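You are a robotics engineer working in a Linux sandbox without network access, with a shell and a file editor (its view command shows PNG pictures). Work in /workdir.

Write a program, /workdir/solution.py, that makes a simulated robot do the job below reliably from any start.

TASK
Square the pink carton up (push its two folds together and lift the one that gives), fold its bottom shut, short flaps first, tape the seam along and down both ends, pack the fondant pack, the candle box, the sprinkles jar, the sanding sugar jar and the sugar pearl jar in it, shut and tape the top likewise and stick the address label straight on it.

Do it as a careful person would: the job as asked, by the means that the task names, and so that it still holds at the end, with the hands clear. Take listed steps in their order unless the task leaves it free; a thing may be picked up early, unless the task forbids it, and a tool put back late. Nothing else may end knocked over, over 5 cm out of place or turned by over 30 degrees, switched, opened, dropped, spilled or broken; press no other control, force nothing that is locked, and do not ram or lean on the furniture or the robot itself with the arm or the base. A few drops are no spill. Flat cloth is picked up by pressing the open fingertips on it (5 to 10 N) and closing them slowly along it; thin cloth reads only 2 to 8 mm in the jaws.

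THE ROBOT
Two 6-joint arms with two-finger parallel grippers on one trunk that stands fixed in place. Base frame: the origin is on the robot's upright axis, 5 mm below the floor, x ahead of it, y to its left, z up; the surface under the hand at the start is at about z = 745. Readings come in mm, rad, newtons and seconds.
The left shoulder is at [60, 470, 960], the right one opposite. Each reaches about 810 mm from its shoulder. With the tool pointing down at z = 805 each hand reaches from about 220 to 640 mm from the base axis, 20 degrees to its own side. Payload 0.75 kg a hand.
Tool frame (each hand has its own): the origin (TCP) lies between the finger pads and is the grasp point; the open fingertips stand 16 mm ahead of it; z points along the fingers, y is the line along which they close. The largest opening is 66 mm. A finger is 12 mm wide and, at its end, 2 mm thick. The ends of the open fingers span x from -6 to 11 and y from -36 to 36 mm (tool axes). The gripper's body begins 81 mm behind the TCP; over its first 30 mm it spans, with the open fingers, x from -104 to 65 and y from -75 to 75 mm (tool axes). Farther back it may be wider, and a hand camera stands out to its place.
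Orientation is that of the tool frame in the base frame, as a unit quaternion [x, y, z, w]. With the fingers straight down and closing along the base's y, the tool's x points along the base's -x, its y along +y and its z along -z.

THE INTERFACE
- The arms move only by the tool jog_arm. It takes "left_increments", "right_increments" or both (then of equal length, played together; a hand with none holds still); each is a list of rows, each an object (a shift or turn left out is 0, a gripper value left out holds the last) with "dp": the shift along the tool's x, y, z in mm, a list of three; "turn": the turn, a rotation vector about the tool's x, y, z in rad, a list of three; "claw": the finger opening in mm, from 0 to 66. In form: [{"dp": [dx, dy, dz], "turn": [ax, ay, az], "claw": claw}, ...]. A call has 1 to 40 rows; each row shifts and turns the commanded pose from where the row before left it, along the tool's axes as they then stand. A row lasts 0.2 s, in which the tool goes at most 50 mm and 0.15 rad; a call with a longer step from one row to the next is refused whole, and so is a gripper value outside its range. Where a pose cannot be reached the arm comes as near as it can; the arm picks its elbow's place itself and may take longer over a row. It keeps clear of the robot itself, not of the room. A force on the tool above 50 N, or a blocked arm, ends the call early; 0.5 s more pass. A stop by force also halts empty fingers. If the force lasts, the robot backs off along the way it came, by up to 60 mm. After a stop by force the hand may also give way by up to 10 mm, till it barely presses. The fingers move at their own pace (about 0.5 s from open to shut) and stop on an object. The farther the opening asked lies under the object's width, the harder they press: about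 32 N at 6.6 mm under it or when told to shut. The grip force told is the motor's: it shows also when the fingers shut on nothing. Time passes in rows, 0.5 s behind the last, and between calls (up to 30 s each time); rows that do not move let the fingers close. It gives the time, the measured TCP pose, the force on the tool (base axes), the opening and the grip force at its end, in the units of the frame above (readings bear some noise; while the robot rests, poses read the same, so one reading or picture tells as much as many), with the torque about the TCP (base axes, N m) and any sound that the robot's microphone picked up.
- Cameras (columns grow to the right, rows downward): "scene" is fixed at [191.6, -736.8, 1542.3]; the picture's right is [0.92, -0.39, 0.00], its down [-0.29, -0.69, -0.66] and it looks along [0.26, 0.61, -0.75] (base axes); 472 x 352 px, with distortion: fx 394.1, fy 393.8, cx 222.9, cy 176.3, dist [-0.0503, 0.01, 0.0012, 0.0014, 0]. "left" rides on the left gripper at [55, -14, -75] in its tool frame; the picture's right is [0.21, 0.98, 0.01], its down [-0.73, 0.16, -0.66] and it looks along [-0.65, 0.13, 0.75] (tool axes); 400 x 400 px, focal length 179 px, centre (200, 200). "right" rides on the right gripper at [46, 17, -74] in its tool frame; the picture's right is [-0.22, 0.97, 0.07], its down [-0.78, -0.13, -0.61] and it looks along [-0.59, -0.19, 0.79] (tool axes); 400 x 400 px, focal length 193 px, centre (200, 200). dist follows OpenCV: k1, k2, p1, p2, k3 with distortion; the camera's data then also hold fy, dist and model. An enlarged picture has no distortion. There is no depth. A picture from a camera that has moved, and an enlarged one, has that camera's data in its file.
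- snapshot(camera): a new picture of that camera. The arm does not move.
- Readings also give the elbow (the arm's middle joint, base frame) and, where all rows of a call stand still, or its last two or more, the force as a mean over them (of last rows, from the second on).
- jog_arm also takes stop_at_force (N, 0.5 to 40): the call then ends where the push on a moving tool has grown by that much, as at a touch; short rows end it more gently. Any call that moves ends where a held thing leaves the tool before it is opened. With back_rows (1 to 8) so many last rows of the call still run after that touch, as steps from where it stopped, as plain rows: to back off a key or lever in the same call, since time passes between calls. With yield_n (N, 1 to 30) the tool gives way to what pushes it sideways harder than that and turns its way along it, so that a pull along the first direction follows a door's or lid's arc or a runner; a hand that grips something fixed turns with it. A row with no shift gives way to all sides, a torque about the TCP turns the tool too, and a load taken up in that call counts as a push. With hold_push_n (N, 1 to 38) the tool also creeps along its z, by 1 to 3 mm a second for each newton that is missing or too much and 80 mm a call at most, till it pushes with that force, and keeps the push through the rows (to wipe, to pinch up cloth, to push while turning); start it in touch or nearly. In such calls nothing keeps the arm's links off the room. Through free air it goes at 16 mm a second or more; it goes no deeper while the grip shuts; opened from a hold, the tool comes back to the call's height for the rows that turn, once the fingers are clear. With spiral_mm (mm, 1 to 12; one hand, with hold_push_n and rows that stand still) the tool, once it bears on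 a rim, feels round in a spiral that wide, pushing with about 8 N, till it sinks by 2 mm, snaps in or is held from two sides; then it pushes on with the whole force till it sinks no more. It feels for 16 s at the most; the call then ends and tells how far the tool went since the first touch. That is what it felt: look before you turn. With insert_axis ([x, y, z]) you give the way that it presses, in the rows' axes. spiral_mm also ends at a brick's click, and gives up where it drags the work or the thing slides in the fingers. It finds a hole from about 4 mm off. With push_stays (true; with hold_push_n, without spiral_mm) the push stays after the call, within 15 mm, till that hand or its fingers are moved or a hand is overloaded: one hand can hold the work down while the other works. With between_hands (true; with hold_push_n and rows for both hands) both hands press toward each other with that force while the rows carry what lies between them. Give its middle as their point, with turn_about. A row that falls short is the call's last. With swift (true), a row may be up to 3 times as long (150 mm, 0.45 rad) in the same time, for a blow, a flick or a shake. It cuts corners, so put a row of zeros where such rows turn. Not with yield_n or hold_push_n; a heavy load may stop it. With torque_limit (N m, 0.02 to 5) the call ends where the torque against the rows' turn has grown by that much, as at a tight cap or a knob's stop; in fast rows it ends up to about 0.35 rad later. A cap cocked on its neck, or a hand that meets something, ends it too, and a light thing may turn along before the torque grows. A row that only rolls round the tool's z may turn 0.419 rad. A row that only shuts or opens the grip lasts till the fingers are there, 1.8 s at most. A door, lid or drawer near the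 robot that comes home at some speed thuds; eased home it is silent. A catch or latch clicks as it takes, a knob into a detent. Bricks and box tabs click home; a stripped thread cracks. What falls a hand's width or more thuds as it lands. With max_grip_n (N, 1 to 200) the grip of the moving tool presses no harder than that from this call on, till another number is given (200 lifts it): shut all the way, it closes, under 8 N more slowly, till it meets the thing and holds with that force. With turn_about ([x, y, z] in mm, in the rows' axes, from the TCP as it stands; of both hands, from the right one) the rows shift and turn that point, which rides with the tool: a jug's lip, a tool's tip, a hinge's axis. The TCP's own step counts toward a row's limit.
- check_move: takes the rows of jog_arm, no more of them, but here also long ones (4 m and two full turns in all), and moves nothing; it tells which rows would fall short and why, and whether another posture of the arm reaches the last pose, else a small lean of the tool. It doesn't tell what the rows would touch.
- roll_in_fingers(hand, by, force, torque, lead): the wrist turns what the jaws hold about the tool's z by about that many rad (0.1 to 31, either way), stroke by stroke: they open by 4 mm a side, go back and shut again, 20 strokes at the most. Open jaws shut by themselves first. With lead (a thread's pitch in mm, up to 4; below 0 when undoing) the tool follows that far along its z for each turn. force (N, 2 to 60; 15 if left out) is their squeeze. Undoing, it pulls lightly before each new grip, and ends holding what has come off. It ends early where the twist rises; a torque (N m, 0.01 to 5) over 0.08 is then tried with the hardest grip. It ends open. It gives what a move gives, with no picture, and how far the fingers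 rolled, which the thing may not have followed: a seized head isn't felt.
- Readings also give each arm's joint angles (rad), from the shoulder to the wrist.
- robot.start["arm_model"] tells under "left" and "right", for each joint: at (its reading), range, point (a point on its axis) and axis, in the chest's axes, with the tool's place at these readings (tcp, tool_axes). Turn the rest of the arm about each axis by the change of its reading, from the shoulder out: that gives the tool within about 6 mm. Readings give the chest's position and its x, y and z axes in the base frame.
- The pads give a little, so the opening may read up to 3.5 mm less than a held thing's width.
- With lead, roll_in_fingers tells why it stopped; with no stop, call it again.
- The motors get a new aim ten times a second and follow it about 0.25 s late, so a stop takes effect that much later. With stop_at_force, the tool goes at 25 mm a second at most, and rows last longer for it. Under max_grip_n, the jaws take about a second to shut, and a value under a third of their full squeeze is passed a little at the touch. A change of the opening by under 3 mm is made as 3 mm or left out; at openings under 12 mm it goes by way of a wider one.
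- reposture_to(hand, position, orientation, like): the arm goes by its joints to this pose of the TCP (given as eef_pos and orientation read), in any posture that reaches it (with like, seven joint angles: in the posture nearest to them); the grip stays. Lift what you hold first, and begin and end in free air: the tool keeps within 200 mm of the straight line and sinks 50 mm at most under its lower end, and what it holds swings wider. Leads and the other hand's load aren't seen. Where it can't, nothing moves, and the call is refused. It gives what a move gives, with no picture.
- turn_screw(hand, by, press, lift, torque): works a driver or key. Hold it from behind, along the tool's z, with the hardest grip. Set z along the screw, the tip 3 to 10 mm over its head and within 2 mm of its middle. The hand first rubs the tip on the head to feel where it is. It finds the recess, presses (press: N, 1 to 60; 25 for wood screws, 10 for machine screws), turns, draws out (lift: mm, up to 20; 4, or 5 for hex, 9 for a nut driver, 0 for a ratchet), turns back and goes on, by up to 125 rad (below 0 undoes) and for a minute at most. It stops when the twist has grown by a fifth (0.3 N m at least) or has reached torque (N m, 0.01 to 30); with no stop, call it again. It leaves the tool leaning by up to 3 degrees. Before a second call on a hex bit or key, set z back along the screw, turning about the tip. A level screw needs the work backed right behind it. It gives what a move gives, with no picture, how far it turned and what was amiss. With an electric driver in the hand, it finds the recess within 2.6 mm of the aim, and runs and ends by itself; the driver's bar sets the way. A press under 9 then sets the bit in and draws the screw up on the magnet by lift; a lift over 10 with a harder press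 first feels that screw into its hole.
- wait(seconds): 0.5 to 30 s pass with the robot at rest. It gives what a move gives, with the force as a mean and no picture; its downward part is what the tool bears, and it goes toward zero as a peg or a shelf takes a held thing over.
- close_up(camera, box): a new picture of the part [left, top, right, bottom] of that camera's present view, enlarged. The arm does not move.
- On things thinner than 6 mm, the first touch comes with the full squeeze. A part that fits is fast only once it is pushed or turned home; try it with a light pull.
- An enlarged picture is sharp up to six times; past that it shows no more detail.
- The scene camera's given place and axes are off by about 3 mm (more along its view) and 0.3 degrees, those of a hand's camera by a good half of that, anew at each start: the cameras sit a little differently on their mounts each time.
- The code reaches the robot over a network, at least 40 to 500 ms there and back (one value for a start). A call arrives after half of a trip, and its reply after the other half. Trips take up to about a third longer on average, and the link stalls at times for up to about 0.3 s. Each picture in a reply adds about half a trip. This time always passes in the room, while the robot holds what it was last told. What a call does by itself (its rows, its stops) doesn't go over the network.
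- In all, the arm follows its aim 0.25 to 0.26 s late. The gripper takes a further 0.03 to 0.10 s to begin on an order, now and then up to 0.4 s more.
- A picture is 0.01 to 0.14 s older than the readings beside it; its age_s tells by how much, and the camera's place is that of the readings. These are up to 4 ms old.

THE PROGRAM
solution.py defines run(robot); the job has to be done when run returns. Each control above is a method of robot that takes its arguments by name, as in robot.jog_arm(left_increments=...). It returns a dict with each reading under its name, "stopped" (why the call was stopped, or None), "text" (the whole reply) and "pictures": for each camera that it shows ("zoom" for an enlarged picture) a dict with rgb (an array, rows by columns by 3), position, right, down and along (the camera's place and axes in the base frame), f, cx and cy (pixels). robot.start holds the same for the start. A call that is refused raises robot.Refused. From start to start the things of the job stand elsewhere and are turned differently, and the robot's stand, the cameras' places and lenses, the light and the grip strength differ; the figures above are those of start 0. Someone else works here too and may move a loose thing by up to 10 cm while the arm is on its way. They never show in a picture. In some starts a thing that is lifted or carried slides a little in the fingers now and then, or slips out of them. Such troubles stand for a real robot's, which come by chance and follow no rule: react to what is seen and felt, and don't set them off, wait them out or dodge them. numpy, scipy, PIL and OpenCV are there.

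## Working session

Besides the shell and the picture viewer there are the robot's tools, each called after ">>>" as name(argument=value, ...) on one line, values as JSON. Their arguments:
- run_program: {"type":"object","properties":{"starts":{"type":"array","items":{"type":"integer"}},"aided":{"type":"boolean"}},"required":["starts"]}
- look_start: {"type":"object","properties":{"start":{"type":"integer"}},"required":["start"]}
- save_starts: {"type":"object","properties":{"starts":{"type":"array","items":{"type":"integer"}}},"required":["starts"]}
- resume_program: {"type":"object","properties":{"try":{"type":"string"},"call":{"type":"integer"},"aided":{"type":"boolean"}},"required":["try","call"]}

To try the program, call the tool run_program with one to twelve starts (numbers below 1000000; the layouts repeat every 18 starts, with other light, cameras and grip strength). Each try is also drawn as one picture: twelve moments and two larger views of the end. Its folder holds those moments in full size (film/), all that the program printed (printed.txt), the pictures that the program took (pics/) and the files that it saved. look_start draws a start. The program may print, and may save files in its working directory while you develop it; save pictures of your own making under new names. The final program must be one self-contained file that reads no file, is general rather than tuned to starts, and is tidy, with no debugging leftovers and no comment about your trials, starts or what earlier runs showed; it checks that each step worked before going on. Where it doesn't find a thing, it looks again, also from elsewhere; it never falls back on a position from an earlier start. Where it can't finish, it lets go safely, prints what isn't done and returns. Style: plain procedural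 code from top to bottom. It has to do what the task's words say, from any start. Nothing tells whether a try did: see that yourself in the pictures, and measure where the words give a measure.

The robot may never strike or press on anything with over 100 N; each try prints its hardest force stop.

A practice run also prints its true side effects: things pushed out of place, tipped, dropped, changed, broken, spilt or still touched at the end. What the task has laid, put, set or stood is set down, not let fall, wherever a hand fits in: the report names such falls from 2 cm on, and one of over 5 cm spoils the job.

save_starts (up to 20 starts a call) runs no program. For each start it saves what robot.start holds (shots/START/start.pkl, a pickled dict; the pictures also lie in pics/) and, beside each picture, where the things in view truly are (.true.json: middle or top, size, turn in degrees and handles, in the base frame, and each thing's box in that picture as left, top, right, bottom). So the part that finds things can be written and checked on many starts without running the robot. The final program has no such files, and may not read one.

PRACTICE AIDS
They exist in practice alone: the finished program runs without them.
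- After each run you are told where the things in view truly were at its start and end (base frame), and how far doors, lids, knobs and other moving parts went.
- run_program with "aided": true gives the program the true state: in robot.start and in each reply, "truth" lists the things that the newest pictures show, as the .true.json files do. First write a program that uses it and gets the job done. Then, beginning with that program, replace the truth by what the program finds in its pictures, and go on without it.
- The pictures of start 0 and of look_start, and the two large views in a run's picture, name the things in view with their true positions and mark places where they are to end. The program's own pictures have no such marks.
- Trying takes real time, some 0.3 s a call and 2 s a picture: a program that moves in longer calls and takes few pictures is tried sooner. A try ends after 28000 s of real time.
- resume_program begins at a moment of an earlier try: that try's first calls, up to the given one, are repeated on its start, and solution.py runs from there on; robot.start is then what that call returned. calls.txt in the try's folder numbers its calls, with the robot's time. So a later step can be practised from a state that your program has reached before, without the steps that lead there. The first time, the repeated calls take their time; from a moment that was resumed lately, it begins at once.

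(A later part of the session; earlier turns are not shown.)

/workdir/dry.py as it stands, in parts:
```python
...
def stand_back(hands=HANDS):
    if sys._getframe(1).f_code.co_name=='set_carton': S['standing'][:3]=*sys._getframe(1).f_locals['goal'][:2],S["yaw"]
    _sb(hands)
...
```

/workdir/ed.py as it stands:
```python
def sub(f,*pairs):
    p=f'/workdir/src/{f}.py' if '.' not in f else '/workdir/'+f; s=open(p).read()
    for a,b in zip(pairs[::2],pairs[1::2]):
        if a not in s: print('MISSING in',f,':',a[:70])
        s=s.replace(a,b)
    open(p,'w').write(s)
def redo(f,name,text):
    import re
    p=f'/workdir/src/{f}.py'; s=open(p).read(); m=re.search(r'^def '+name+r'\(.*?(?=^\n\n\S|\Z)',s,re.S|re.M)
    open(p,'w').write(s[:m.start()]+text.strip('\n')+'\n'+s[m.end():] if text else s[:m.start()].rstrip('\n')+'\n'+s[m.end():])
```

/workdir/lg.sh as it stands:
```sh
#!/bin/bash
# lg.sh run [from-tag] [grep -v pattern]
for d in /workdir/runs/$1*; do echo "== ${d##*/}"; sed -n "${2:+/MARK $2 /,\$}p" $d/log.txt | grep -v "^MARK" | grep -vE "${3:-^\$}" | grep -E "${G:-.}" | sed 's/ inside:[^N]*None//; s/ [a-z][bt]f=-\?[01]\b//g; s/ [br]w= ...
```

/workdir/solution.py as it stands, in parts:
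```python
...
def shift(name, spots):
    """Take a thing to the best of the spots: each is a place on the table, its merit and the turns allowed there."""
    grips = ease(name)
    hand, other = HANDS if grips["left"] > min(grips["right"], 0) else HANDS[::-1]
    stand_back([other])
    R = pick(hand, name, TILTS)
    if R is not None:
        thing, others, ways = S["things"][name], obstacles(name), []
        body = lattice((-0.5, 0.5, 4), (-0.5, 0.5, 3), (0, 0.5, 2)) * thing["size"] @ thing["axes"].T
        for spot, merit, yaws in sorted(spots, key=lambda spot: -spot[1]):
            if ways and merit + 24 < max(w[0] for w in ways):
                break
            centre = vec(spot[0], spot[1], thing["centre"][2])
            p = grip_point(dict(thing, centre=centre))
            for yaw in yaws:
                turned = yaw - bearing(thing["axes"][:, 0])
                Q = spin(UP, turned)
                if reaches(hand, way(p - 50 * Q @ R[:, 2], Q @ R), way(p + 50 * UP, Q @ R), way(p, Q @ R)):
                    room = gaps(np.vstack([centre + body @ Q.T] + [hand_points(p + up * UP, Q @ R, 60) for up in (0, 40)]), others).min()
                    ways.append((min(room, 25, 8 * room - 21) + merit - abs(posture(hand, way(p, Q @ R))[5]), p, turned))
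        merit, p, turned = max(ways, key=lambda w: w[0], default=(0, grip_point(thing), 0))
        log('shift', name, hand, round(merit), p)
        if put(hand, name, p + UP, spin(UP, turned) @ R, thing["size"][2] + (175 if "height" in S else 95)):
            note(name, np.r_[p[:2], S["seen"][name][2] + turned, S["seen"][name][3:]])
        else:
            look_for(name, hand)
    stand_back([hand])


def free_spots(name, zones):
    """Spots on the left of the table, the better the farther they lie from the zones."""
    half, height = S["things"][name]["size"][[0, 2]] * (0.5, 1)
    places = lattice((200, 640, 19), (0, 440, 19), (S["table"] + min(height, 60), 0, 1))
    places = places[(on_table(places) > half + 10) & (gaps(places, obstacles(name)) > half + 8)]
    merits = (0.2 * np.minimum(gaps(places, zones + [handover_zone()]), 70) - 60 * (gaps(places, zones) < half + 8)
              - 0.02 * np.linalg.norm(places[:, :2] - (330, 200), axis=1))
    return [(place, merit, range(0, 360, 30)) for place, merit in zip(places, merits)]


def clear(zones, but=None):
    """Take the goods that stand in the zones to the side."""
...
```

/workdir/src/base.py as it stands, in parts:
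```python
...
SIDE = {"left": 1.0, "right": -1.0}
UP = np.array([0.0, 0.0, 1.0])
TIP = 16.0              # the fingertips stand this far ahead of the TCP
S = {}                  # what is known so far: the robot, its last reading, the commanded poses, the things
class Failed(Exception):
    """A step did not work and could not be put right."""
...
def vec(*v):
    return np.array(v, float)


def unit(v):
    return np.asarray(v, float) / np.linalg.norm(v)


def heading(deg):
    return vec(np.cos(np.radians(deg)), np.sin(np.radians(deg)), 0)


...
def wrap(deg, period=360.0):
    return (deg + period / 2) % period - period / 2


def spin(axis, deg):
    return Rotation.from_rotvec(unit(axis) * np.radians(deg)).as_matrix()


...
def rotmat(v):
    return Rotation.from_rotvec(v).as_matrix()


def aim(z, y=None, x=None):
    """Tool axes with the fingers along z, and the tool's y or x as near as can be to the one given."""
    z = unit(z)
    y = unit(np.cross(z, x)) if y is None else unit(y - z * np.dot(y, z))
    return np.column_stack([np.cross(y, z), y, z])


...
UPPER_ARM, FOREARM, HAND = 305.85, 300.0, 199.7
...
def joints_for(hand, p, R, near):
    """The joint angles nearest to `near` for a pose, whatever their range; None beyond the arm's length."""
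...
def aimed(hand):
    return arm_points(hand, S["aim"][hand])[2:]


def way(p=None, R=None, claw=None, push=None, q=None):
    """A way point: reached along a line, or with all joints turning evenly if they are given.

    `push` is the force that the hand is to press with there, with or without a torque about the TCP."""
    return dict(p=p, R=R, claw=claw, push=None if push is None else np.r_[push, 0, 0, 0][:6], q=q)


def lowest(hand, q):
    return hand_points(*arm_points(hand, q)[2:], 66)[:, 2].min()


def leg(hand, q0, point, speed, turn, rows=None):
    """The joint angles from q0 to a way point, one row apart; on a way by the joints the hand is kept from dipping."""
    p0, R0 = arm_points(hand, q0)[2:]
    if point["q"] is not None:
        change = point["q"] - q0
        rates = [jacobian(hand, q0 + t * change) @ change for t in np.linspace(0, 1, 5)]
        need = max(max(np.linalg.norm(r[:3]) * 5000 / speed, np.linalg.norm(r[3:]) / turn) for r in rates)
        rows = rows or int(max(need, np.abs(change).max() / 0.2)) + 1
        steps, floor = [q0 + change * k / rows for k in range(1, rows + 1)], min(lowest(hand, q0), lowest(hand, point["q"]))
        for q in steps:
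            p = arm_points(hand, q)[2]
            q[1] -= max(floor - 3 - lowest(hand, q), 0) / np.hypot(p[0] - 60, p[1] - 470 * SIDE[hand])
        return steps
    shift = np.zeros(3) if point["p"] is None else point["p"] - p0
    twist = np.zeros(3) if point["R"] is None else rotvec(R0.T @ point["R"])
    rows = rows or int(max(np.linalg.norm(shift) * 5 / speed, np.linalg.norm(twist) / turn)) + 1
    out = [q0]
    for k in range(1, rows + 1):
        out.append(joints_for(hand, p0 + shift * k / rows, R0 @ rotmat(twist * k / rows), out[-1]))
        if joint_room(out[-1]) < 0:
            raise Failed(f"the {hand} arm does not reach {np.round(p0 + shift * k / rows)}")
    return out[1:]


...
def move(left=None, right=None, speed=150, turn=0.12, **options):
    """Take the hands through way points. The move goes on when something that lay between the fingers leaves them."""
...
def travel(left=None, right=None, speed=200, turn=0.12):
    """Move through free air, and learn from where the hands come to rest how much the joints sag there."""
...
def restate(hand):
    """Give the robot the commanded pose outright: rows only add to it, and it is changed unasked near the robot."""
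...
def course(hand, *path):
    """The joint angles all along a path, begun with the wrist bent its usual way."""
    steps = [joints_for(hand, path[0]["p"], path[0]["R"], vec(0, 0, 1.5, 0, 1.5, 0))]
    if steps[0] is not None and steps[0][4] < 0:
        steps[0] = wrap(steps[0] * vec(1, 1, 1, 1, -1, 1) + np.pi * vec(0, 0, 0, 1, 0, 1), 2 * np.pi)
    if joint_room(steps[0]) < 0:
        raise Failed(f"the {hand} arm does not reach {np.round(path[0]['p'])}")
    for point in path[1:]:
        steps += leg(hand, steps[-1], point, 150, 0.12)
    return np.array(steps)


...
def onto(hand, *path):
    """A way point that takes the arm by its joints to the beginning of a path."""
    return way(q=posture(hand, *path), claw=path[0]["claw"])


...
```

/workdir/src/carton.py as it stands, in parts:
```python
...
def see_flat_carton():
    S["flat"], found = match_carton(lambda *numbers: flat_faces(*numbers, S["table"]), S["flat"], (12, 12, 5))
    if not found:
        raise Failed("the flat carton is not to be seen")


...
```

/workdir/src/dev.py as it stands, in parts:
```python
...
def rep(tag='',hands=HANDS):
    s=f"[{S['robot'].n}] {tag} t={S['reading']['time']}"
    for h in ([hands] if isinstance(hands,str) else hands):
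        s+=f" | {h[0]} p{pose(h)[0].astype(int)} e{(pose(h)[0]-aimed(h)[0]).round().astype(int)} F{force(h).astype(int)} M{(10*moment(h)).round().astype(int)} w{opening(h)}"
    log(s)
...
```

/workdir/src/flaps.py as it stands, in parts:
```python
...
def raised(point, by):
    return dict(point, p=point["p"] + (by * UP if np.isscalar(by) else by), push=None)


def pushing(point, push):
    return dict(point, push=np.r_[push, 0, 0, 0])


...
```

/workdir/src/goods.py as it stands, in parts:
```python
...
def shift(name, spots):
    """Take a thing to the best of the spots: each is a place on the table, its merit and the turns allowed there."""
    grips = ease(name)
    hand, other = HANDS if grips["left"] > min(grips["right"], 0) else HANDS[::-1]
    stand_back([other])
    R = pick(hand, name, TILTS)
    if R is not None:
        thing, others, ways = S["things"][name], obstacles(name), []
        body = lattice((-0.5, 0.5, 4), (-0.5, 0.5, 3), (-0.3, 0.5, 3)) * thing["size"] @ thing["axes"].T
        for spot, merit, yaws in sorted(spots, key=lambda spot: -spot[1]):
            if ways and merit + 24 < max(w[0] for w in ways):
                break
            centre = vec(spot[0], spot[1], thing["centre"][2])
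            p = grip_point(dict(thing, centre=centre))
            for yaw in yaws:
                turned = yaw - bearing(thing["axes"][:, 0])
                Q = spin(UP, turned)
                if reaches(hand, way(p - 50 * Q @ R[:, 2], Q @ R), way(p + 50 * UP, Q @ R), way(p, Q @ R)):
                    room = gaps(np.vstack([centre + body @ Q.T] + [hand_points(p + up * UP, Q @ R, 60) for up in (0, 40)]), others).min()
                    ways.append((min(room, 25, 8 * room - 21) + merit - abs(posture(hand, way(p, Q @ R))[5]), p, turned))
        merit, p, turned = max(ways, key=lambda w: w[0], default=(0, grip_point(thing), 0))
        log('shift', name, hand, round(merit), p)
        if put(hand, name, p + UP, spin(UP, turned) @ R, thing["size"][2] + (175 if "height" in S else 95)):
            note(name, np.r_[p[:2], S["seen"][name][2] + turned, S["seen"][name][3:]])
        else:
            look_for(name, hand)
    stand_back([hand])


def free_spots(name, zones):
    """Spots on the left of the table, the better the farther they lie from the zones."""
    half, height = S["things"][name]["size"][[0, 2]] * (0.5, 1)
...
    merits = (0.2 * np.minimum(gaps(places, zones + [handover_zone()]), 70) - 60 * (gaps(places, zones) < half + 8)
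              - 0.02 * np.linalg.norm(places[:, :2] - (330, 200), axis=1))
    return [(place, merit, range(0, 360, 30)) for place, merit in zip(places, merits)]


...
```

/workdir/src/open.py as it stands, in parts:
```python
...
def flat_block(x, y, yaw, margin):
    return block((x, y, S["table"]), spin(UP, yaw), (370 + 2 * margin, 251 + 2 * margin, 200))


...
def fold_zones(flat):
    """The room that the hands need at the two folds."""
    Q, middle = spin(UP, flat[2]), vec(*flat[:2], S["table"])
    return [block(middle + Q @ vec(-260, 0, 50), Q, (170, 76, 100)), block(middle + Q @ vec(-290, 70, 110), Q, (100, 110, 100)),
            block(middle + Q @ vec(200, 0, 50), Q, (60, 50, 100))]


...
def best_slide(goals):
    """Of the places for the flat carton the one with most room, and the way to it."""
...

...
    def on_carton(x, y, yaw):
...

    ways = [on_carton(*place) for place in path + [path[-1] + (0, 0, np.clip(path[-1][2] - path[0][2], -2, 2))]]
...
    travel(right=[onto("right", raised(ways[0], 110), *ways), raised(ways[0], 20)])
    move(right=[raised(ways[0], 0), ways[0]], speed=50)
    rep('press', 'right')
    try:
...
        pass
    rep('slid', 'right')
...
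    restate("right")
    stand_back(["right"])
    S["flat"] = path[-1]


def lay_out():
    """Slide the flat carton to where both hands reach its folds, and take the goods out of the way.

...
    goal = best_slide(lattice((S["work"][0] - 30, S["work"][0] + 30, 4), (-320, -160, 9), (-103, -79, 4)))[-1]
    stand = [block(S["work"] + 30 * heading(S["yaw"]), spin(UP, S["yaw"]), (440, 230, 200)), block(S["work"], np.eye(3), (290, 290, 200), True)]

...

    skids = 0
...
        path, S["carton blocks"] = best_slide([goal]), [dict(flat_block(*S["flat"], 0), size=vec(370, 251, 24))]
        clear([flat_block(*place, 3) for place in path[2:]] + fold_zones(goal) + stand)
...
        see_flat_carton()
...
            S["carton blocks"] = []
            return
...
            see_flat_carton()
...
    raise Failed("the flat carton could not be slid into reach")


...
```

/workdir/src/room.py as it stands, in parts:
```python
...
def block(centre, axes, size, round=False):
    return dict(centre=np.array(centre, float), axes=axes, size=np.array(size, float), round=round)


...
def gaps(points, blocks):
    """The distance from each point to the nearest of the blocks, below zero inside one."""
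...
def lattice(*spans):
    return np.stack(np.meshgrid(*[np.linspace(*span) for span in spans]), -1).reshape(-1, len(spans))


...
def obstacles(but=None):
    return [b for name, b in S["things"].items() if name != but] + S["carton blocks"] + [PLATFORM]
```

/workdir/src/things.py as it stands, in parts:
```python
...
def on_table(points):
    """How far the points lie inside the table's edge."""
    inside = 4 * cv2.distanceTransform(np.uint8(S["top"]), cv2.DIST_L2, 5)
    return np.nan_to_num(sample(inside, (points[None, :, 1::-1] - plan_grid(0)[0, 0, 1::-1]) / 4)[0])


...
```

```bash
cd /workdir && ./lg.sh 129
```

```text
== 129_start2
(0, 0, 0, 30, 10, 45) dir [1 0 0] hand 43 carton 5 turn 0 F -15 14 z 0.3
(0, 0, 0, 30, 10, 45) dir [1 -0 0] hand 48 carton 13 turn 0 F -10 12 z 0.4
(90, 0, 0, 30, 10, 45) dir [0 -1 0] hand 40 carton 14 turn -0 F -13 16 z 0.3
(90, 0, 0, 30, 10, 45) dir [0 -1 0] hand 46 carton 10 turn -0 F -10 14 z 0.3
(0, 0, 0, 55, 10, 45) dir [-1 -0 0] hand 37 carton 6 turn 1 F -14 14 z 0.1
(0, 0, 0, 55, 10, 45) dir [-1 0 0] hand 33 carton 3 turn 0 F -16 19 z 0.1
(0, 0, 0, 66, 10, 45) dir [1 -0 0] hand 40 carton 5 turn -1 F -12 13 z 0.4
(0, 0, 0, 66, 10, 45) dir [-1 0 0] hand 44 carton 8 turn 1 F -9 13 z 0.3
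(0, 0, 0, 66, 10, 12) dir [1 -0 0] hand 42 carton 6 turn -2 F -13 13 z 0.4
(0, 0, 0, 66, 10, 12) dir [-1 -0 0] hand 38 carton 4 turn 0 F -12 14 z 0.5
(0, 0, 0, 55, 18, 45) dir [1 0 0] hand 59 carton 9 turn -2 F -12 18 z 0.7
(0, 0, 0, 55, 18, 45) dir [-1 0 0] hand 47 carton 39 turn 7 F -15 21 z 0.1
(90, 0, 0, 55, 18, 45) dir [0 -1 0] hand 47 carton 16 turn 0 F -17 22 z 0.1
(90, 0, 0, 55, 18, 45) dir [0 -1 0] hand 50 carton 26 turn -3 F -16 20 z 0.4
(0, 0, 0, 0, 16, 45) dir [-1 -0 0] hand 35 carton 31 turn 6 F -20 22 z 0.2
(0, 0, 0, 0, 16, 45) dir [1 -0 0] hand 47 carton 46 turn -2 F -16 18 z 0.4
(0, 0, 0, 55, 10, 130) dir [-1 0 0] hand 48 carton 41 turn 10 F -9 18 z 0.4
(0, 0, 0, 55, 10, 130) dir [1 0 0] hand 42 carton 39 turn -5 F -12 16 z 0.5
```

```bash
cd /workdir && cat > tmp/e.py <<'E'
from ed import *
redo('open','slide','''def slide(path, press, friction, claw, speed):
    """Draw the flat carton along a path, with the right hand's fingertips pressed on it."""
    def on_carton(x, y, yaw):
        return way(vec(x, y, S["table"] + 11 + TIP) + claw / 2 * heading(yaw), aim(-UP, x=heading(yaw)), claw, -9 * UP)

    ways = [on_carton(*place) for place in path + [path[-1] + (0, 0, np.clip(path[-1][2] - path[0][2], -2, 2))]]
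    drags = [friction * step / (np.linalg.norm(step) + 0.5) for step in np.gradient([point["p"] for point in ways], axis=0)]
    pulls = [pushing(point, press * (drag - UP)) for point, drag in zip(ways, drags[:1] + drags)]
    travel(right=[onto("right", raised(ways[0], 110), *ways), raised(ways[0], 20)])
    move(right=[raised(ways[0], 0), ways[0]], speed=50)
    rep('press', 'right')
    try:
        move(right=pulls if speed < 100 else pulls[::4], speed=speed, turn=speed / 900, hold_push_n=press - 3)
    except Stopped:
        pass
    rep('slid', 'right')
    move(right=[way(aimed("right")[0] + up * UP) for up in (0, 0, 110)], speed=70)
    restate("right")
    stand_back(["right"])
    S["flat"] = path[-1]
''')
redo('open','lay_out','''def lay_out():
    """Slide the flat carton to where both hands reach its folds, and take the goods out of the way.

    Where the fingertips skid on the carton, a brisker stroke takes it along."""
    goal = best_slide(lattice((S["work"][0] - 30, S["work"][0] + 30, 4), (-320, -160, 9), (-103, -79, 4)))[-1]
    stand = [block(S["work"] + 30 * heading(S["yaw"]), spin(UP, S["yaw"]), (440, 230, 200)), block(S["work"], np.eye(3), (290, 290, 200), True)]

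    def amiss():
        return max(np.linalg.norm(S["flat"][:2] - goal[:2]) / 14, abs(wrap(S["flat"][2] - goal[2])) / 6)

    skids = 0
    for attempt in range(12):
        path, S["carton blocks"] = best_slide([goal]), [dict(flat_block(*S["flat"], 0), size=vec(370, 251, 24))]
        clear([flat_block(*place, 3) for place in path[2:]] + fold_zones(goal) + stand)
        planned = S["flat"]
        see_flat_carton()
        before = amiss()
        if before < max(1, 0.2 * attempt):
            S["carton blocks"] = []
            return
        if np.linalg.norm(S["flat"] - planned) < 15:
            manner = ((15, 0.75, 0, 130), (14, 0.75, 55, 130))[skids % 2] if skids else (12, 0.45, 66, 45)
            slide([place + (S["flat"] - planned) * (1 - k / 8) for k, place in enumerate(path)], *manner)
            see_flat_carton()
            skids += amiss() > 0.7 * before
    raise Failed("the flat carton could not be slid into reach")
''')
sub('goods','''    places = lattice((200, 640, 19), (0, 440, 19), (S["table"] + min(height, 60), 0, 1))
    places = places[(on_table(places) > half + 10) & (gaps(places, obstacles(name)) > half + 8)]
''','''    places = lattice((200, 640, 19), (0, 440, 19), (S["table"] + 20, 0, 1))
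    places = places[(on_table(places) > half + 10) & (gaps(np.array([places, places + (height - 20) * UP]), obstacles(name)).min(0) > half + 8)]
''','(-0.5, 0.5, 3), (0, 0.5, 2))','(-0.5, 0.5, 3), (-0.3, 0.5, 3))')
E
python3 tmp/e.py 2>&1 || PYTHONPATH=. python3 tmp/e.py; cat src/flaps.py; W=200 ./lg.sh 127_start16 stood | tail -22
```

```text
# ---------------------------------------------------------------- the flaps

def flap_hinge(box, flap):
    """The way out of the carton at an upper flap, the way along its hinge, the hinge's middle and its length."""
    C, a, m = box
    return {"near": (-a, m, C - 111.5 * a - 3.5 * UP, 146), "far": (a, m, C + 111.5 * a - 3.5 * UP, 146),
            "left": (m, a, C + 76.5 * m, 220), "right": (-m, a, C - 76.5 * m, 220)}[flap]


def on_flap(box, flap, angle, radius, R, along=0.0, face=1, press=0.0, claw=0, finger=0):
    """A way point with the fingertips on a flap that is folded in by `angle`, on its outer (1) or inner (-1) face.

    `along` is the place along the hinge, ahead or to the left; `finger` picks one fingertip of an open hand."""
    out, side, hinge, _ = flap_hinge(box, flap)
    s, c = np.sin(np.radians(angle)), np.cos(np.radians(angle))
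    normal = face * (c * out + s * UP)
    tip = hinge + along * side + radius * (c * UP - s * out) + 3 * normal
    return way(tip - R @ vec(0, finger * (claw / 2 + 1), TIP), R, claw, -press * normal)


def raised(point, by):
    return dict(point, p=point["p"] + (by * UP if np.isscalar(by) else by), push=None)


def pushing(point, push):
    return dict(point, push=np.r_[push, 0, 0, 0])


def slant(direction, pitch):
    return unit(direction) * np.cos(np.radians(pitch)) - UP * np.sin(np.radians(pitch))


def hooked(direction):
    """Tool axes that slant down in that direction with one finger above the other, so that its pad faces downward."""
    return aim(slant(direction, 48), x=np.cross(UP, direction))


def set_carton(within=9, aside=0):
    """Draw the standing carton by its right flap to the work place, or so far to the right of it."""
    goal = S["work"] - (0, aside, 0)
    for attempt in range(6):
        box = C, a, m = see_carton()
        shift_by, turn_by = (goal - C) * (1, 1, 0), wrap(S["yaw"] - bearing(a))
        if max(np.linalg.norm(shift_by), 2.6 * abs(turn_by)) < within + 1.5 * attempt:
            return box
        fold, swing = min(S["standing"][7], 0), []
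        p = C - 76.5 * m + 55 * spin(a, -fold) @ UP
        for t in np.linspace(0, 1, 6):
            Q = spin(UP, turn_by * t)
            swing.append(way(C + shift_by * t + Q @ (p - C), Q @ spin(a, -fold) @ aim((0.3 * (Q @ a)[0] + fold / 80) * a - UP, x=-a)))
        before, after = [raised(point, -65 * point["R"][:, 2]) for point in (swing[0], swing[-1])]
        travel(right=onto("right", dict(before, claw=60), *swing))
        move(right=[swing[0], way(claw=0), way()] + swing + [way(), way(claw=40), way(), after], speed=80, turn=0.08)
        stand_back(["right"])
        S["standing"][:3] = *goal[:2], S["yaw"]
    raise Failed("the carton could not be set in its place")


def splay(flap):
    """Bend an upper flap outward with one hand, while the other one holds the carton by a short flap."""
    box = C, a, m = carton_box()
    hand, other = HANDS if flap in ("left", "near") else HANDS[::-1]
    held, most = "far" if flap == "near" else "near", 100 if flap in HANDS else 85
    out, _, _, length = flap_hinge(box, flap)
    R = {"left": aim(0.4 * a - m - UP, x=-UP), "right": aim(0.6 * m - UP, x=-UP)}
    arc = [on_flap(box, flap, angle, radius, R[hand], -50 * (flap in HANDS), -1, press) for angle, radius, press in
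           ((25, 70, 0), (10, 55, 0), (-0.3 * most, 48, 2), (-0.6 * most, 48, 3), (-0.8 * most, 48, 4), (-most, 48, 5), (-0.5 * most, 52, 0))]
    angle = S["standing"][4 + FLAPS.index(held)]
    if angle > -15:
        grip = on_flap(box, held, angle, 48, aim(-0.8 * SIDE[other] * m - UP, x=-SIDE[other] * m), 15 * SIDE[other], 0, 0, 40)
        off = raised(grip, -70 * grip["R"][:, 2])
    else:
        grip, off = on_flap(box, held, angle, 14, R[other], face=-1), on_flap(box, held, 15, 70, R[other])
    travel(**{hand: [onto(hand, raised(arc[0], 45), *arc), arc[0]], other: [onto(other, raised(off, 30), grip), off]})
    move(**{other: [grip, way(claw=0), way()]}, speed=80)
    move(**{hand: arc[1:-1], other: [pushing(way(), -press * out * length / 220) for press in (3.5, 3.5, 2.5, 1.5)]}, speed=70)
    rep(); peek(C, 240)
    move(**{hand: [arc[-1], raised(arc[-1], 70)], other: [way(), way(claw=off["claw"]), off, raised(off, 30)]}, speed=100)
    S["folds"][FLAPS.index(flap)] = -0.5 * most
    stand_back()


def open_top():
    """Bend all four upper flaps outward till they stay clear of the gripper."""
    for flap in ("left", "right", "near", "far"):
        for _ in range(3):
            splay(flap)
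            set_carton()
            if S["standing"][4 + FLAPS.index(flap)] < -30:
                break
        else:
            raise Failed(f"the {flap} top flap does not stay open")


def erect():
    """Stand the long top flaps up again."""
    box = C, a, m = set_carton(12)
    arcs = {}
    for hand in HANDS:
        R = aim(-SIDE[hand] * m - 0.45 * UP, x=-UP)
        arcs[hand] = [on_flap(box, hand, angle, radius, R, press=press, claw=50) for angle, radius, press in
                      ((-75, 100, 0), (-55, 55, 1), (-25, 55, 3), (6, 55, 4), (-40, 60, 0))]
    travel(**{hand: [onto(hand, raised(arc[0], 90), *arc), arc[0]] for hand, arc in arcs.items()})
    move(**{hand: arc[1:] + [raised(arc[-1], 130)] for hand, arc in arcs.items()}, speed=70)
    S["folds"][[1, 3]] = -20
    stand_back()


def fold_far_flap():
    """Hold the carton by its near flap, draw the far one in, and take that end's edge between the right fingers."""
    box = C, a, m = S["box"] = see_carton()
    start, R = min(S["standing"][4], S["standing"][6], 0) - 5, aim(-0.8 * m - UP, x=-m)
    gather = ((start - 20, 65 - start / 2, 0), (start, 58, 0.5), (0, 55, 1))
    hold = [on_flap(box, "near", angle, radius, R, 15, 1, press, 50, 1) for angle, radius, press in gather] + [on_flap(box, "near", 3, 55, R, 15)]
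    pull = [on_flap(box, "far", angle, radius, aim(np.interp(angle, (-40, 75), (0.5, 0)) * m - UP, x=m), -8, 1, press, 50, 1)
            for angle, radius, press in gather + ((25, 58, 2), (50, 58, 3), (80, 54, 4), (110, 50, 4))]
    travel(left=[onto("left", raised(hold[0], 50), *hold), hold[0]], right=[onto("right", raised(pull[0], 50), *pull), pull[0]])
    move(left=hold[1:] + [way()] * 3, right=pull[1:3], speed=60)
    move(left=[pushing(hold[-1], press * a) for press in (2, 2.5, 1.5, 0)], right=pull[3:], speed=60)
    tips(); peek(C, 240)
    move(right=[raised(pull[-1], 80), astride(12, 66, 56), astride(14, 0, 56)], speed=80)
    if S["height"] > 150:
        move(right=[astride(16, -30, 60, 4), astride(8, -30, 19, 4)] + [astride(8, -30, 19, 4)] * 10, speed=60)
        tips(); peek(C, 240)
        move(right=astride(13, -30, 30, 4))
    else:
        move(right=[astride(16, -20, 60, 12), astride(20, -20, 48, 12)], speed=60)
    tips(); peek(C, 240); mark('far')
    travel(left=[way(claw=40), way(), way(hold[-1]["p"] - 60 * R[:, 2])])


def astride(inside, height, claw, press=0):
    """A way point with one of the right fingers outside the far wall and the other over the far flap."""
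    C, a, m = S["box"]
    return way(C + (111.5 - inside) * a + (height + TIP - 3.5) * UP, aim(-UP, x=m), claw, -press * UP)


def fork(angle, radius, along, ahead, down, roll=0, claw=66):
    """A way point with one of the left fingers on the near flap and the other one outside the left flap."""
    a = S["box"][1]
    R = spin(slant(a, 24), roll) @ aim(slant(a, 24), x=-UP)
    return pushing(on_flap(S["box"], "near", angle, radius, R, along, claw=claw, finger=-1), ahead * a - down * UP)


def rolled_fork():
    """Way points that fold the left flap halfway with the outer finger, so that it keeps the far flap down."""
    return [fork(95, 47, along, 0, 10, roll, claw) for along, roll, claw in ((14, 0, 66), (30, 15, 66), (30, 50, 66), (30, 80, 54), (30, 90, 42))]


def fold_near_flap():
    """Push the near flap in. The far one cannot be creased far in over the goods, so there it is held down."""
    push = [fork(*step) for step in ((-25, 65, 36, 0, 0), (0, 62, 36, 1, 0), (25, 62, 30, 3, 1), (50, 62, 20, 3, 2), (75, 56, 14, 1.5, 4), (94, 48, 12, 1, 14))]
    travel(left=[onto("left", raised(push[0], 60), *push), push[0]])
    move(left=push[1:], speed=60)
    if S["height"] < 150:
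        move(left=rolled_fork(), speed=40)
    tips(); peek(S["box"][0], 240); mark('fork')
    move(right=[astride(16, -20, 60), astride(16, 10, 60), astride(16, 90, 60)], speed=80)


def fold_right_flap():
    """Fold the right flap over the short ones, and draw the left hand out as it comes down.

    The upper finger ends on the flap and the lower one at the wall, where it keeps the carton from sliding."""
    box = C, a, m = S["box"]
    arc = [on_flap(box, "right", angle, radius, hooked(m), -62, 1, press, 66, 1) for angle, radius, press in
           ((-35, 65, 0), (0, 58, 2), (25, 58, 4), (50, 56, 5), (65, 50, 6), (75, 47, 8), (90, 45, 11))]
    travel(right=[onto("right", raised(arc[0], 70), *arc), arc[0]])
    move(right=arc[1:-2], speed=60)
    rep(); peek(C, 240); mark('right')
    if S["height"] < 150:
        move(left=rolled_fork()[::-1], speed=40)
        rep(); peek(C, 240)
    p = aimed("left")[0]
    move(left=[way(p + 3 * UP - 15 * a, claw=66), way(p - 50 * a + 10 * UP), way(p - 75 * a + 28 * UP)], right=arc[-2:], speed=60)
    travel(left=way(aimed("left")[0] + 60 * UP + 40 * m))
    S["folds"] = vec(90, 0, 90, 90)
    mark('out')


def fold_left_flap():
    box = C, a, m = locate_carton()
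    start = S["standing"][5]
    fold = [on_flap(box, "left", angle, 58, hooked(spin(UP, -40) @ a), -80, 1, press) for angle, press in
            zip(np.r_[start - 35, np.linspace(start, 90, 5)], (0, 1, 3, 4, 5, 8))]
    travel(left=[onto("left", raised(fold[0], 70), *fold), fold[0]])
    move(left=fold[1:], speed=60)
    rep('crease')


def hold_seam(beyond):
    """Set the left finger so far beyond the seam that its pad holds both long flaps; the right hand holds them meanwhile."""
    S["folds"] = vec(90, 90, 90, 50)
    box = C, a, m = see_carton()
    both = [on_flap(box, "right", angle, 46, aim(-UP, x=-a), 10, 1, press, 66, -1) for angle, press in ((15, 0), (45, 2), (70, 5), (90, 14))]
    travel(right=[onto("right", raised(both[0], 70), *both), both[0]])
    move(right=both[1:], speed=60)
    S["folds"][:] = 90
    box = C, a, m = locate_carton()
    hold = on_flap(box, "left", 90, 76.5 + beyond, hooked(spin(UP, -40) @ a), -88, 1, 12, 66, 1)
    travel(left=[way(), way(aimed("left")[0] + 35 * UP - 5 * a), raised(hold, 60 * UP - 14 * a), raised(hold, 20 * UP - 10 * a)], speed=80)
    travel(left=raised(hold, 10), speed=40)
    move(left=[raised(hold, 0), hold, hold], speed=40)
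    rep('hold'); peek(C, 240)
    travel(right=[way(), raised(both[-1], 100)])


def shut_end():
    """Fold the upper flaps, the short ones first, and leave the left hand holding them down."""
    fold_far_flap()
    fold_near_flap()
    fold_right_flap()
    fold_left_flap()
    travel(right=[way()] + [way(aimed("right")[0] + up * UP - back * S["box"][2]) for up, back in ((30, 30), (90, 120))])
    beyond = 7
    for _ in range(4):
        hold_seam(beyond)
        see_carton()
        left, right = S["standing"][[5, 7]]
        if min(left, right) > 70:
            return stand_back(["right"])
        beyond += 4 * np.sign(left - right)
        lift_left_hand()
        S["folds"] = vec(90, 50, 90, 50)
        fold_left_flap()
    raise Failed("the long flaps could not be held shut")


def lift_left_hand():
    p, (_, a, m) = aimed("left")[0], carton_box()
    travel(left=[way(), way(p + 25 * UP - 25 * a), way(p + 110 * UP - 40 * a + 60 * m)])
== 127_start16
[127] carton [399 -233 -85 90 -0 1 -1 -0] err [-0.1 1.5 0 ] 89 in 0.83 out 0.01 [59 86 69]
[127] TRUE lw=89 carton:[325 -238 874] y-85 t90
[134] carton [433 -148 -18 89 0 1 -0 -4] err [1 2.1 -1.1] 88 in 0.81 out 0.01 [85 56 57]
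[134] TRUE lw=88 carton:[410 -222 874] y-17 t90
[141] carton [417 -160 -15 88 1 1 -1 1] err [0.2 2.2 -0.3] 88 in 0.81 out 0.02 [85 39 70]
[141] TRUE lw=88 carton:[397 -235 874] y-15 t90
[145] carton [416 -161 -14 88 1 1 -1 1] err [-0.1 1.4 0.7] 88 in 0.81 out 0.02 [86 44 67]
[145] TRUE lw=88 carton:[397 -235 874] y-15 t90
 tips l[-112 14 52] F[12 -13 4] r[68 -10 -25] F[2 3 7]
[149] TRUE rbf=122 lw=90 carton:[392 -238 874] y-14 t90
 tips l[-111 13 52] F[10 -11 2] r[112 0 -42] F[-14 -12 3]
[152] TRUE rbf=158 lw=90 carton:[394 -238 874] y-14 t90
 tips l[-111 13 52] F[11 -11 3] r[115 -2 -42] F[12 13 5]
[154] TRUE rbf=148 lw=90 carton:[394 -238 874] y-14 t90
 tips l[-55 18 -4] F[-0 -0 18] r[120 -8 -42] F[10 6 3]
[158] TRUE lbf=104 rbf=145 lw=87 carton:[399 -248 874] y-13 t90
END bshut Failed('the right arm does not reach [509 -184 1024]') [('<lambda>', 1941), ('shut_and_tape', 1935), ('shut_end', 1324), ('fold_near_flap', 1271), ('move', 273)]
[159] TRUE lbf=104 rbf=145 lw=87 carton:[399 -248 874] y-13 t90
survey=37 square=117 stood=123 set=141 far=154 fork=158 
```

```bash
cd /workdir && cat > tmp/e.py <<'E'
from ed import *
sub('base','''def lowest(hand, q):''','''def within_reach(hand, p, R):
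    """A place for the TCP, drawn in if it lies just beyond the stretched arm."""
    wrist = p - HAND * R[:, 2] - vec(60, 470 * SIDE[hand], 960) - S["base"][hand]
    return p - np.clip(np.linalg.norm(wrist) - 600, 0, 25) * unit(wrist)


def lowest(hand, q):''','''        out.append(joints_for(hand, p0 + shift * k / rows, R0 @ rotmat(twist * k / rows), out[-1]))
''','''        R = R0 @ rotmat(twist * k / rows)
        out.append(joints_for(hand, within_reach(hand, p0 + shift * k / rows, R), R, out[-1]))
''','''    steps = [joints_for(hand, path[0]["p"], path[0]["R"], vec(0, 0, 1.5, 0, 1.5, 0))]''','''    steps = [joints_for(hand, within_reach(hand, path[0]["p"], path[0]["R"]), path[0]["R"], vec(0, 0, 1.5, 0, 1.5, 0))]''')
E
PYTHONPATH=. python3 tmp/e.py; for r in 127_start12 118_start10 116_start5; do grep -B3 -A7 "left the tool" runs/$r/log.txt | grep -v MARK | cut -c1-150 | sed 's/  */ /g'; echo; done; grep -c "left the tool" runs/1[12]*/log.txt | grep -v ":0"; sed -n '/MARK fondant/,/MARK candle/p' runs/127_start7/log.txt | grep -v "carton\|TRUE" | cut -c1-130| sed 's/  */ /g'
```

```text
[356] TRUE fbf=90 rbf=90 btf=-53 ftf=-50 ltf=-46 rtf=-48 bw=90 lw=90 rw=90 carton:[ 390 -301 794] y165 t90
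[361] seen red jar [353. 228. -90.] err [ 1.5 -4.1 0. ] sc 0.81 [0.1 0.1] [201 212]
[364] grip red jar t=594.7 | l p[351 228 804] e[-1 0 -1] F[0 0 2] M[-2 0 0] w44.2
 [365] stopped in row 3 (left hand): the held thing left the tool; the commanded pose is now the measured one
[372] carton [ 417. -227. -15. 89. -49. -53. -46. -51.] err [-0.4 0. -0.1] 90 in 0.80 out 0.00 [59 68 78]
[372] TRUE fbf=90 rbf=90 btf=-53 ftf=-50 ltf=-46 rtf=-48 bw=90 lw=90 rw=90 carton:[ 390 -301 794] y165 t90
[377] seen red jar [356. 226. -90.] err [ 1.4 -3.5 0. ] sc 0.82 [0.1 0.1] [193 211]
[380] grip red jar t=617.0 | l p[356 226 805] e[1 1 0] F[ 3 -2 3] M[2 0 0] w44.2
shift red jar left 87 [324.6 39.7 806. ]
[383] put t=622.9 | l p[327 40 805] e[ 3 0 -1] F[-1 -1 4] M[2 1 1] w43.9
[389] carton [ 417. -227. -15. 89. -49. -53. -46. -50.] err [-0.1 -0.6 -0. ] 90 in 0.81 out 0.00 [61 72 78]

[65] seen red jar [407. -32. -90.] err [-0.2 0.5 0. ] sc 0.76 [0.1 0.1] [204 37]
[68] grip red jar t=151.1 | l p[410 -32 811] e[ 3 -1 0] F[-6 7 2] M[1 0 0] w42.6
shift red jar left 36 [395.6 293.3 811.3]
 [70] stopped in row 4 (left hand): the held thing left the tool; the commanded pose is now the measured one
[71] put t=158.9 | l p[397 292 869] e[0 0 0] F[0 0 3] M[ 1 1 -1] w0.0
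[74] seen red jar [ 306. -131. -90.] err [-40.9 -71.4 0. ] sc 0.03 [0.4 1.3] [ 0 42]
[81] seen red jar [301. -61. -90.] err [-45.9 -1.7 0. ] sc 0.18 [0.3 0.5] [ 0 0 58 0]
[86] seen red jar [288. -55. -90.] err [-58.8 4.4 0. ] sc 0.22 [0.3 0.3] [56 0]
[91] seen red jar [293. -65. -90.] err [-53.9 -5.8 0. ] sc 0.21 [0.2 0.2] [66 0]
[93] restate left [ -2 -18 49 16 -36 -5] [ 0 -22 -7 1 0 -3]
[95] grip red jar t=204.0 | l p[291 -64 811] e[-1 1 0] F[-3 5 1] M[1 0 1] w0.0

[513] TRUE fbf=90 rbf=90 btf=-58 ftf=-53 ltf=-47 rtf=-53 bw=91 lw=89 rw=89 carton:[ 405 -239 794] y165 t90
[517] seen white jar [289. 54. -90.] err [-3.2 -1. 0. ] sc 0.70 [0.1 0.1] [197 175]
[520] grip white jar t=1006.0 | r p[289 52 805] e[ 0 -1 -3] F[3 7 3] M[-1 1 1] w44.0
 [522] heard: thud, thud, thud, thud | stopped in row 3 (right hand): the held thing left the tool; the commanded pose is now the measured one
[523] put t=1014.6 | r p[ 356 -145 879] e[0 0 0] F[1 1 2] M[-1 0 0] w0.3
[526] seen white jar [322. 199. -90.] err [124.3 366.9 0. ] sc 0.29 [0.3 0.7] [74 49]
[530] carton [ 417. -163. -15. 91. -54. -57. -48. -55.] err [-0.6 -0.6 0.3] 89 in 0.76 out 0.02 [30 63 72]
[530] TRUE fbf=90 rbf=90 btf=-58 ftf=-53 ltf=-47 rtf=-53 bw=91 lw=89 rw=89 carton:[ 405 -239 794] y165 t90
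[533] restate right [ 24 -1 -8 -21 -6 23] [ 5 0 -12 0 -3 5]
[536] seen white jar [440. 288. -90.] err [242.6 456. 0. ] sc 0.41 [0.3 0.2] [76 0]
[541] carton [ 417. -163. -15. 91. -53. -57. -48. -49.] err [-0.8 -0.7 0.4] 89 in 0.75 out 0.02 [40 47 72]

runs/116_start5/log.txt:1
runs/118_start10/log.txt:1
runs/127_start12/log.txt:1
runs/127_start14/log.txt:1
MARK fondant call 378 t 624.4 20:18:13
[387] seen candle box [313. 222. 7.] err [ 1. -0.5 -3.6] sc 0.44 [0.2 0.2] [69 8]
[388] seen candle box [312. 222. 8.] err [ 0.9 -0.5 -3.4] sc 0.80 [0.1 0.1] [31]
[391] grip candle box t=642.0 | l p[311 221 766] e[-1 -1 -1] F[ 0 -1 2] M[2 0 0] w40.9
shift candle box left 86 [363.2 29.3 768.4]
[394] put t=649.4 | l p[360 29 767] e[-2 0 -2] F[ 0 -1 3] M[1 0 1] w40.9
[404] seen candle box [361. 33. 77.] err [ 1.7 1.7 -1.1] sc 0.42 [0.1 0.2] [80 19]
[405] seen candle box [359. 30. 78.] err [-0.1 -1.3 0.1] sc 0.75 [0.1 0.1] [39]
[408] grip candle box t=673.8 | r p[355 29 764] e[-4 -1 -4] F[ -8 -14 2] M[1 0 0] w0.0
[417] seen candle box [347. -22. 73.] err [ 0.7 0.2 -2.9] sc 0.35 [0.2 0.2] [41 12]
[418] seen candle box [351. -10. 76.] err [ 5. 12.6 -0.1] sc 0.59 [1.8 7.8] [14]
[427] seen candle box [347. -23. 79.] err [ 0.7 -0.3 3.5] sc 0.40 [0.2 0.2] [67 5]
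[428] seen candle box [347. -23. 78.] err [ 0.5 -0.4 2.1] sc 0.77 [0.1 0.1] [36]
[431] grip candle box t=706.0 | l p[350 -28 772] e[ 4 -6 4] F[-1 2 2] M[1 1 0] w40.2
shift candle box left 87 [324.6 39.7 768.4]
[434] put t=711.9 | l p[325 38 771] e[ 1 -1 2] F[-6 7 7] M[ 1 2 -1] w40.6
[444] seen candle box [327. 45. 75.] err [ 1.8 1.3 -0.4] sc 0.76 [0.2 0.2] [75 44]
[445] seen candle box [326. 42. 76.] err [ 0.6 -1.7 1.1] sc 0.75 [0.1 0.1] [42]
[448] grip candle box t=733.3 | r p[324 38 763] e[-1 -4 -5] F[0 1 1] M[0 1 0] w40.6
[451] put t=740.1 | r p[ 411 -233 808] e[ 1 -2 -1] F[1 0 3] M[-1 1 1] w40.6
MARK candle call 452 t 742.8 20:19:35
```

```bash
cd /workdir && cat src/see.py | sed -n 1,110p; grep -n "look_for\|seek(" src/tape.py src/label.py
```

```text
# ---------------------------------------------------------------- pictures

def with_tints(view):
    """Add each pixel's brightness and its tint: red and blue against green, which shade hardly changes."""
    smooth = cv2.GaussianBlur(view["rgb"].astype(np.float32), (0, 0), 0.7)
    level = np.log(smooth + 4)
    return dict(view, smooth=smooth, tint=level[..., ::2] - level[..., 1:2], light=smooth.max(2))


def as_view(camera, picture):
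    """A picture with its camera's place; a hand's camera is noted by its place on the hand and the arm's joints."""
    view = dict(camera=camera, rgb=picture["rgb"], f=picture["f"], fy=picture.get("fy", picture["f"]),
                cx=picture["cx"] - 0.5, cy=picture["cy"] - 0.5, dist=picture.get("dist"))
    p, R = np.array(picture["position"], float), np.column_stack([picture[key] for key in ("right", "down", "along")])
    if camera in HANDS:
        tcp, axes = read_pose(camera)
        p, R, view["q"] = axes.T @ (p + S["base"][camera] - tcp), axes.T @ R, joints(camera) - S["offset"][camera]
    return placed(with_tints(dict(view, mount=(p, R))))


def placed(view):
    """The view with its camera put where the calibration says that it is."""
    camera = view["camera"]
    p, R = view["mount"][0] + S["mount"][camera][:3], rotmat(S["mount"][camera][3:]) @ view["mount"][1]
    if camera in HANDS:
        tcp, axes = arm_points(camera, view["q"] + S["offset"][camera])[2:]
        p, R = tcp + axes @ p, axes @ R
    return dict(view, eye=p, axes=R)


def snap(camera):
    return as_view(camera, S["robot"].snapshot(camera=camera)["pictures"][camera])


def enlarged(view, p, half):
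    """A new picture of the part of a view that shows what lies within `half` of the point p."""
    size = np.flip(view["light"].shape)
    reach = int(np.clip(half * view["f"] / np.linalg.norm(p - view["eye"]), 35, 150))
    u, v = np.clip(project(view, p), reach, size - reach).astype(int).tolist()
    return as_view(view["camera"], S["robot"].close_up(camera=view["camera"], box=[u - reach, v - reach, u + reach, v + reach])["pictures"]["zoom"])


def project(view, points):
    d = (points - view["eye"]) @ view["axes"]
    x, y = np.moveaxis(np.clip(d[..., :2] / np.maximum(d[..., 2:], 1), -20, 20), -1, 0)
    if view["dist"] is not None:
        k1, k2, p1, p2, k3 = view["dist"]
        r = np.minimum(x * x + y * y, 1.5)
        gain = 1 + r * (k1 + r * (k2 + r * k3))
        x, y = x * gain + 2 * p1 * x * y + p2 * (r + 2 * x * x), y * gain + p1 * (r + 2 * y * y) + 2 * p2 * x * y
    return np.stack([view["cx"] + view["f"] * x, view["cy"] + view["fy"] * y], -1)


def sample(image, pixels):
    """The image's values at a table of pixel places, NaN outside it."""
    return cv2.remap(np.asarray(image, np.float32), pixels.astype(np.float32), None, cv2.INTER_LINEAR,
                     borderValue=(np.nan,) * 4)


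def looking(p, target, roll):
    """A way point from which a hand's camera sees the target in the part of its picture that the fingers leave free."""
    line = target - p
    return way(p, aim(line, x=spin(line, roll) @ vec(-1, 0, -1)) @ spin(vec(0, 1, 0), 18), 66)


def likeness(view, tint, spread):
    """For each pixel, how like its tint is to the one given: from 0 to 1."""
    return np.exp(-0.5 * (((view["tint"] - tint) / spread) ** 2).sum(2)).astype(np.float32)


def swollen(mask, pixels):
    return cv2.dilate(mask.astype(np.uint8), np.ones((2 * pixels + 1,) * 2, np.uint8)) > 0


def blackish(view):
    """Where the picture shows broad, nearly black things such as the robot itself."""
    return swollen(~swollen(view["light"] > 88, 4), 7)


def pink(view, shade=0.0):
    """How pink each pixel is; card that stands in its own shade looks redder by `shade`."""
    return np.where(blackish(view), np.nan, likeness(view, S["pink"][view["camera"]] + (shade, 0), (0.12 + shade, 0.08)))


# ---------------------------------------------------------------- fitting shapes to pictures

def rims(faces):
    """Points along the edges of four-cornered faces."""
    t = np.linspace(0.06, 0.94, 8)[:, None]
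    return faces[:, :, None] * (1 - t) + np.roll(faces, -1, 1)[:, :, None] * t


def covered(view, faces):
    """The pixels that the faces cover."""
    mask = np.zeros(view["light"].shape, np.uint8)
    for ring in project(view, np.concatenate([faces[:, :, None], rims(faces)], 2)):
        cv2.fillPoly(mask, [np.round(ring.reshape(-1, 2) * 8).astype(np.int32)], 1, shift=3)
    return mask


def outline(view, faces, shown, reach):
    """Seek the faces' outline in the map `shown`, up to `reach` pixels from where it is expected.

    Gives which of the points along the edges were found, where, and the outline's normals there."""
    pixels = project(view, rims(faces))
    along = np.gradient(pixels, axis=2)
    normal = along[..., ::-1] * (1, -1) / np.maximum(np.linalg.norm(along, axis=-1, keepdims=True), 1e-6)
    inward = project(view, 0.95 * rims(faces) + 0.05 * faces.mean(1)[:, None, None]) - pixels
src/tape.py:43:        look_for("gun", "right")
src/label.py:23:        look_for("label", "left")
```

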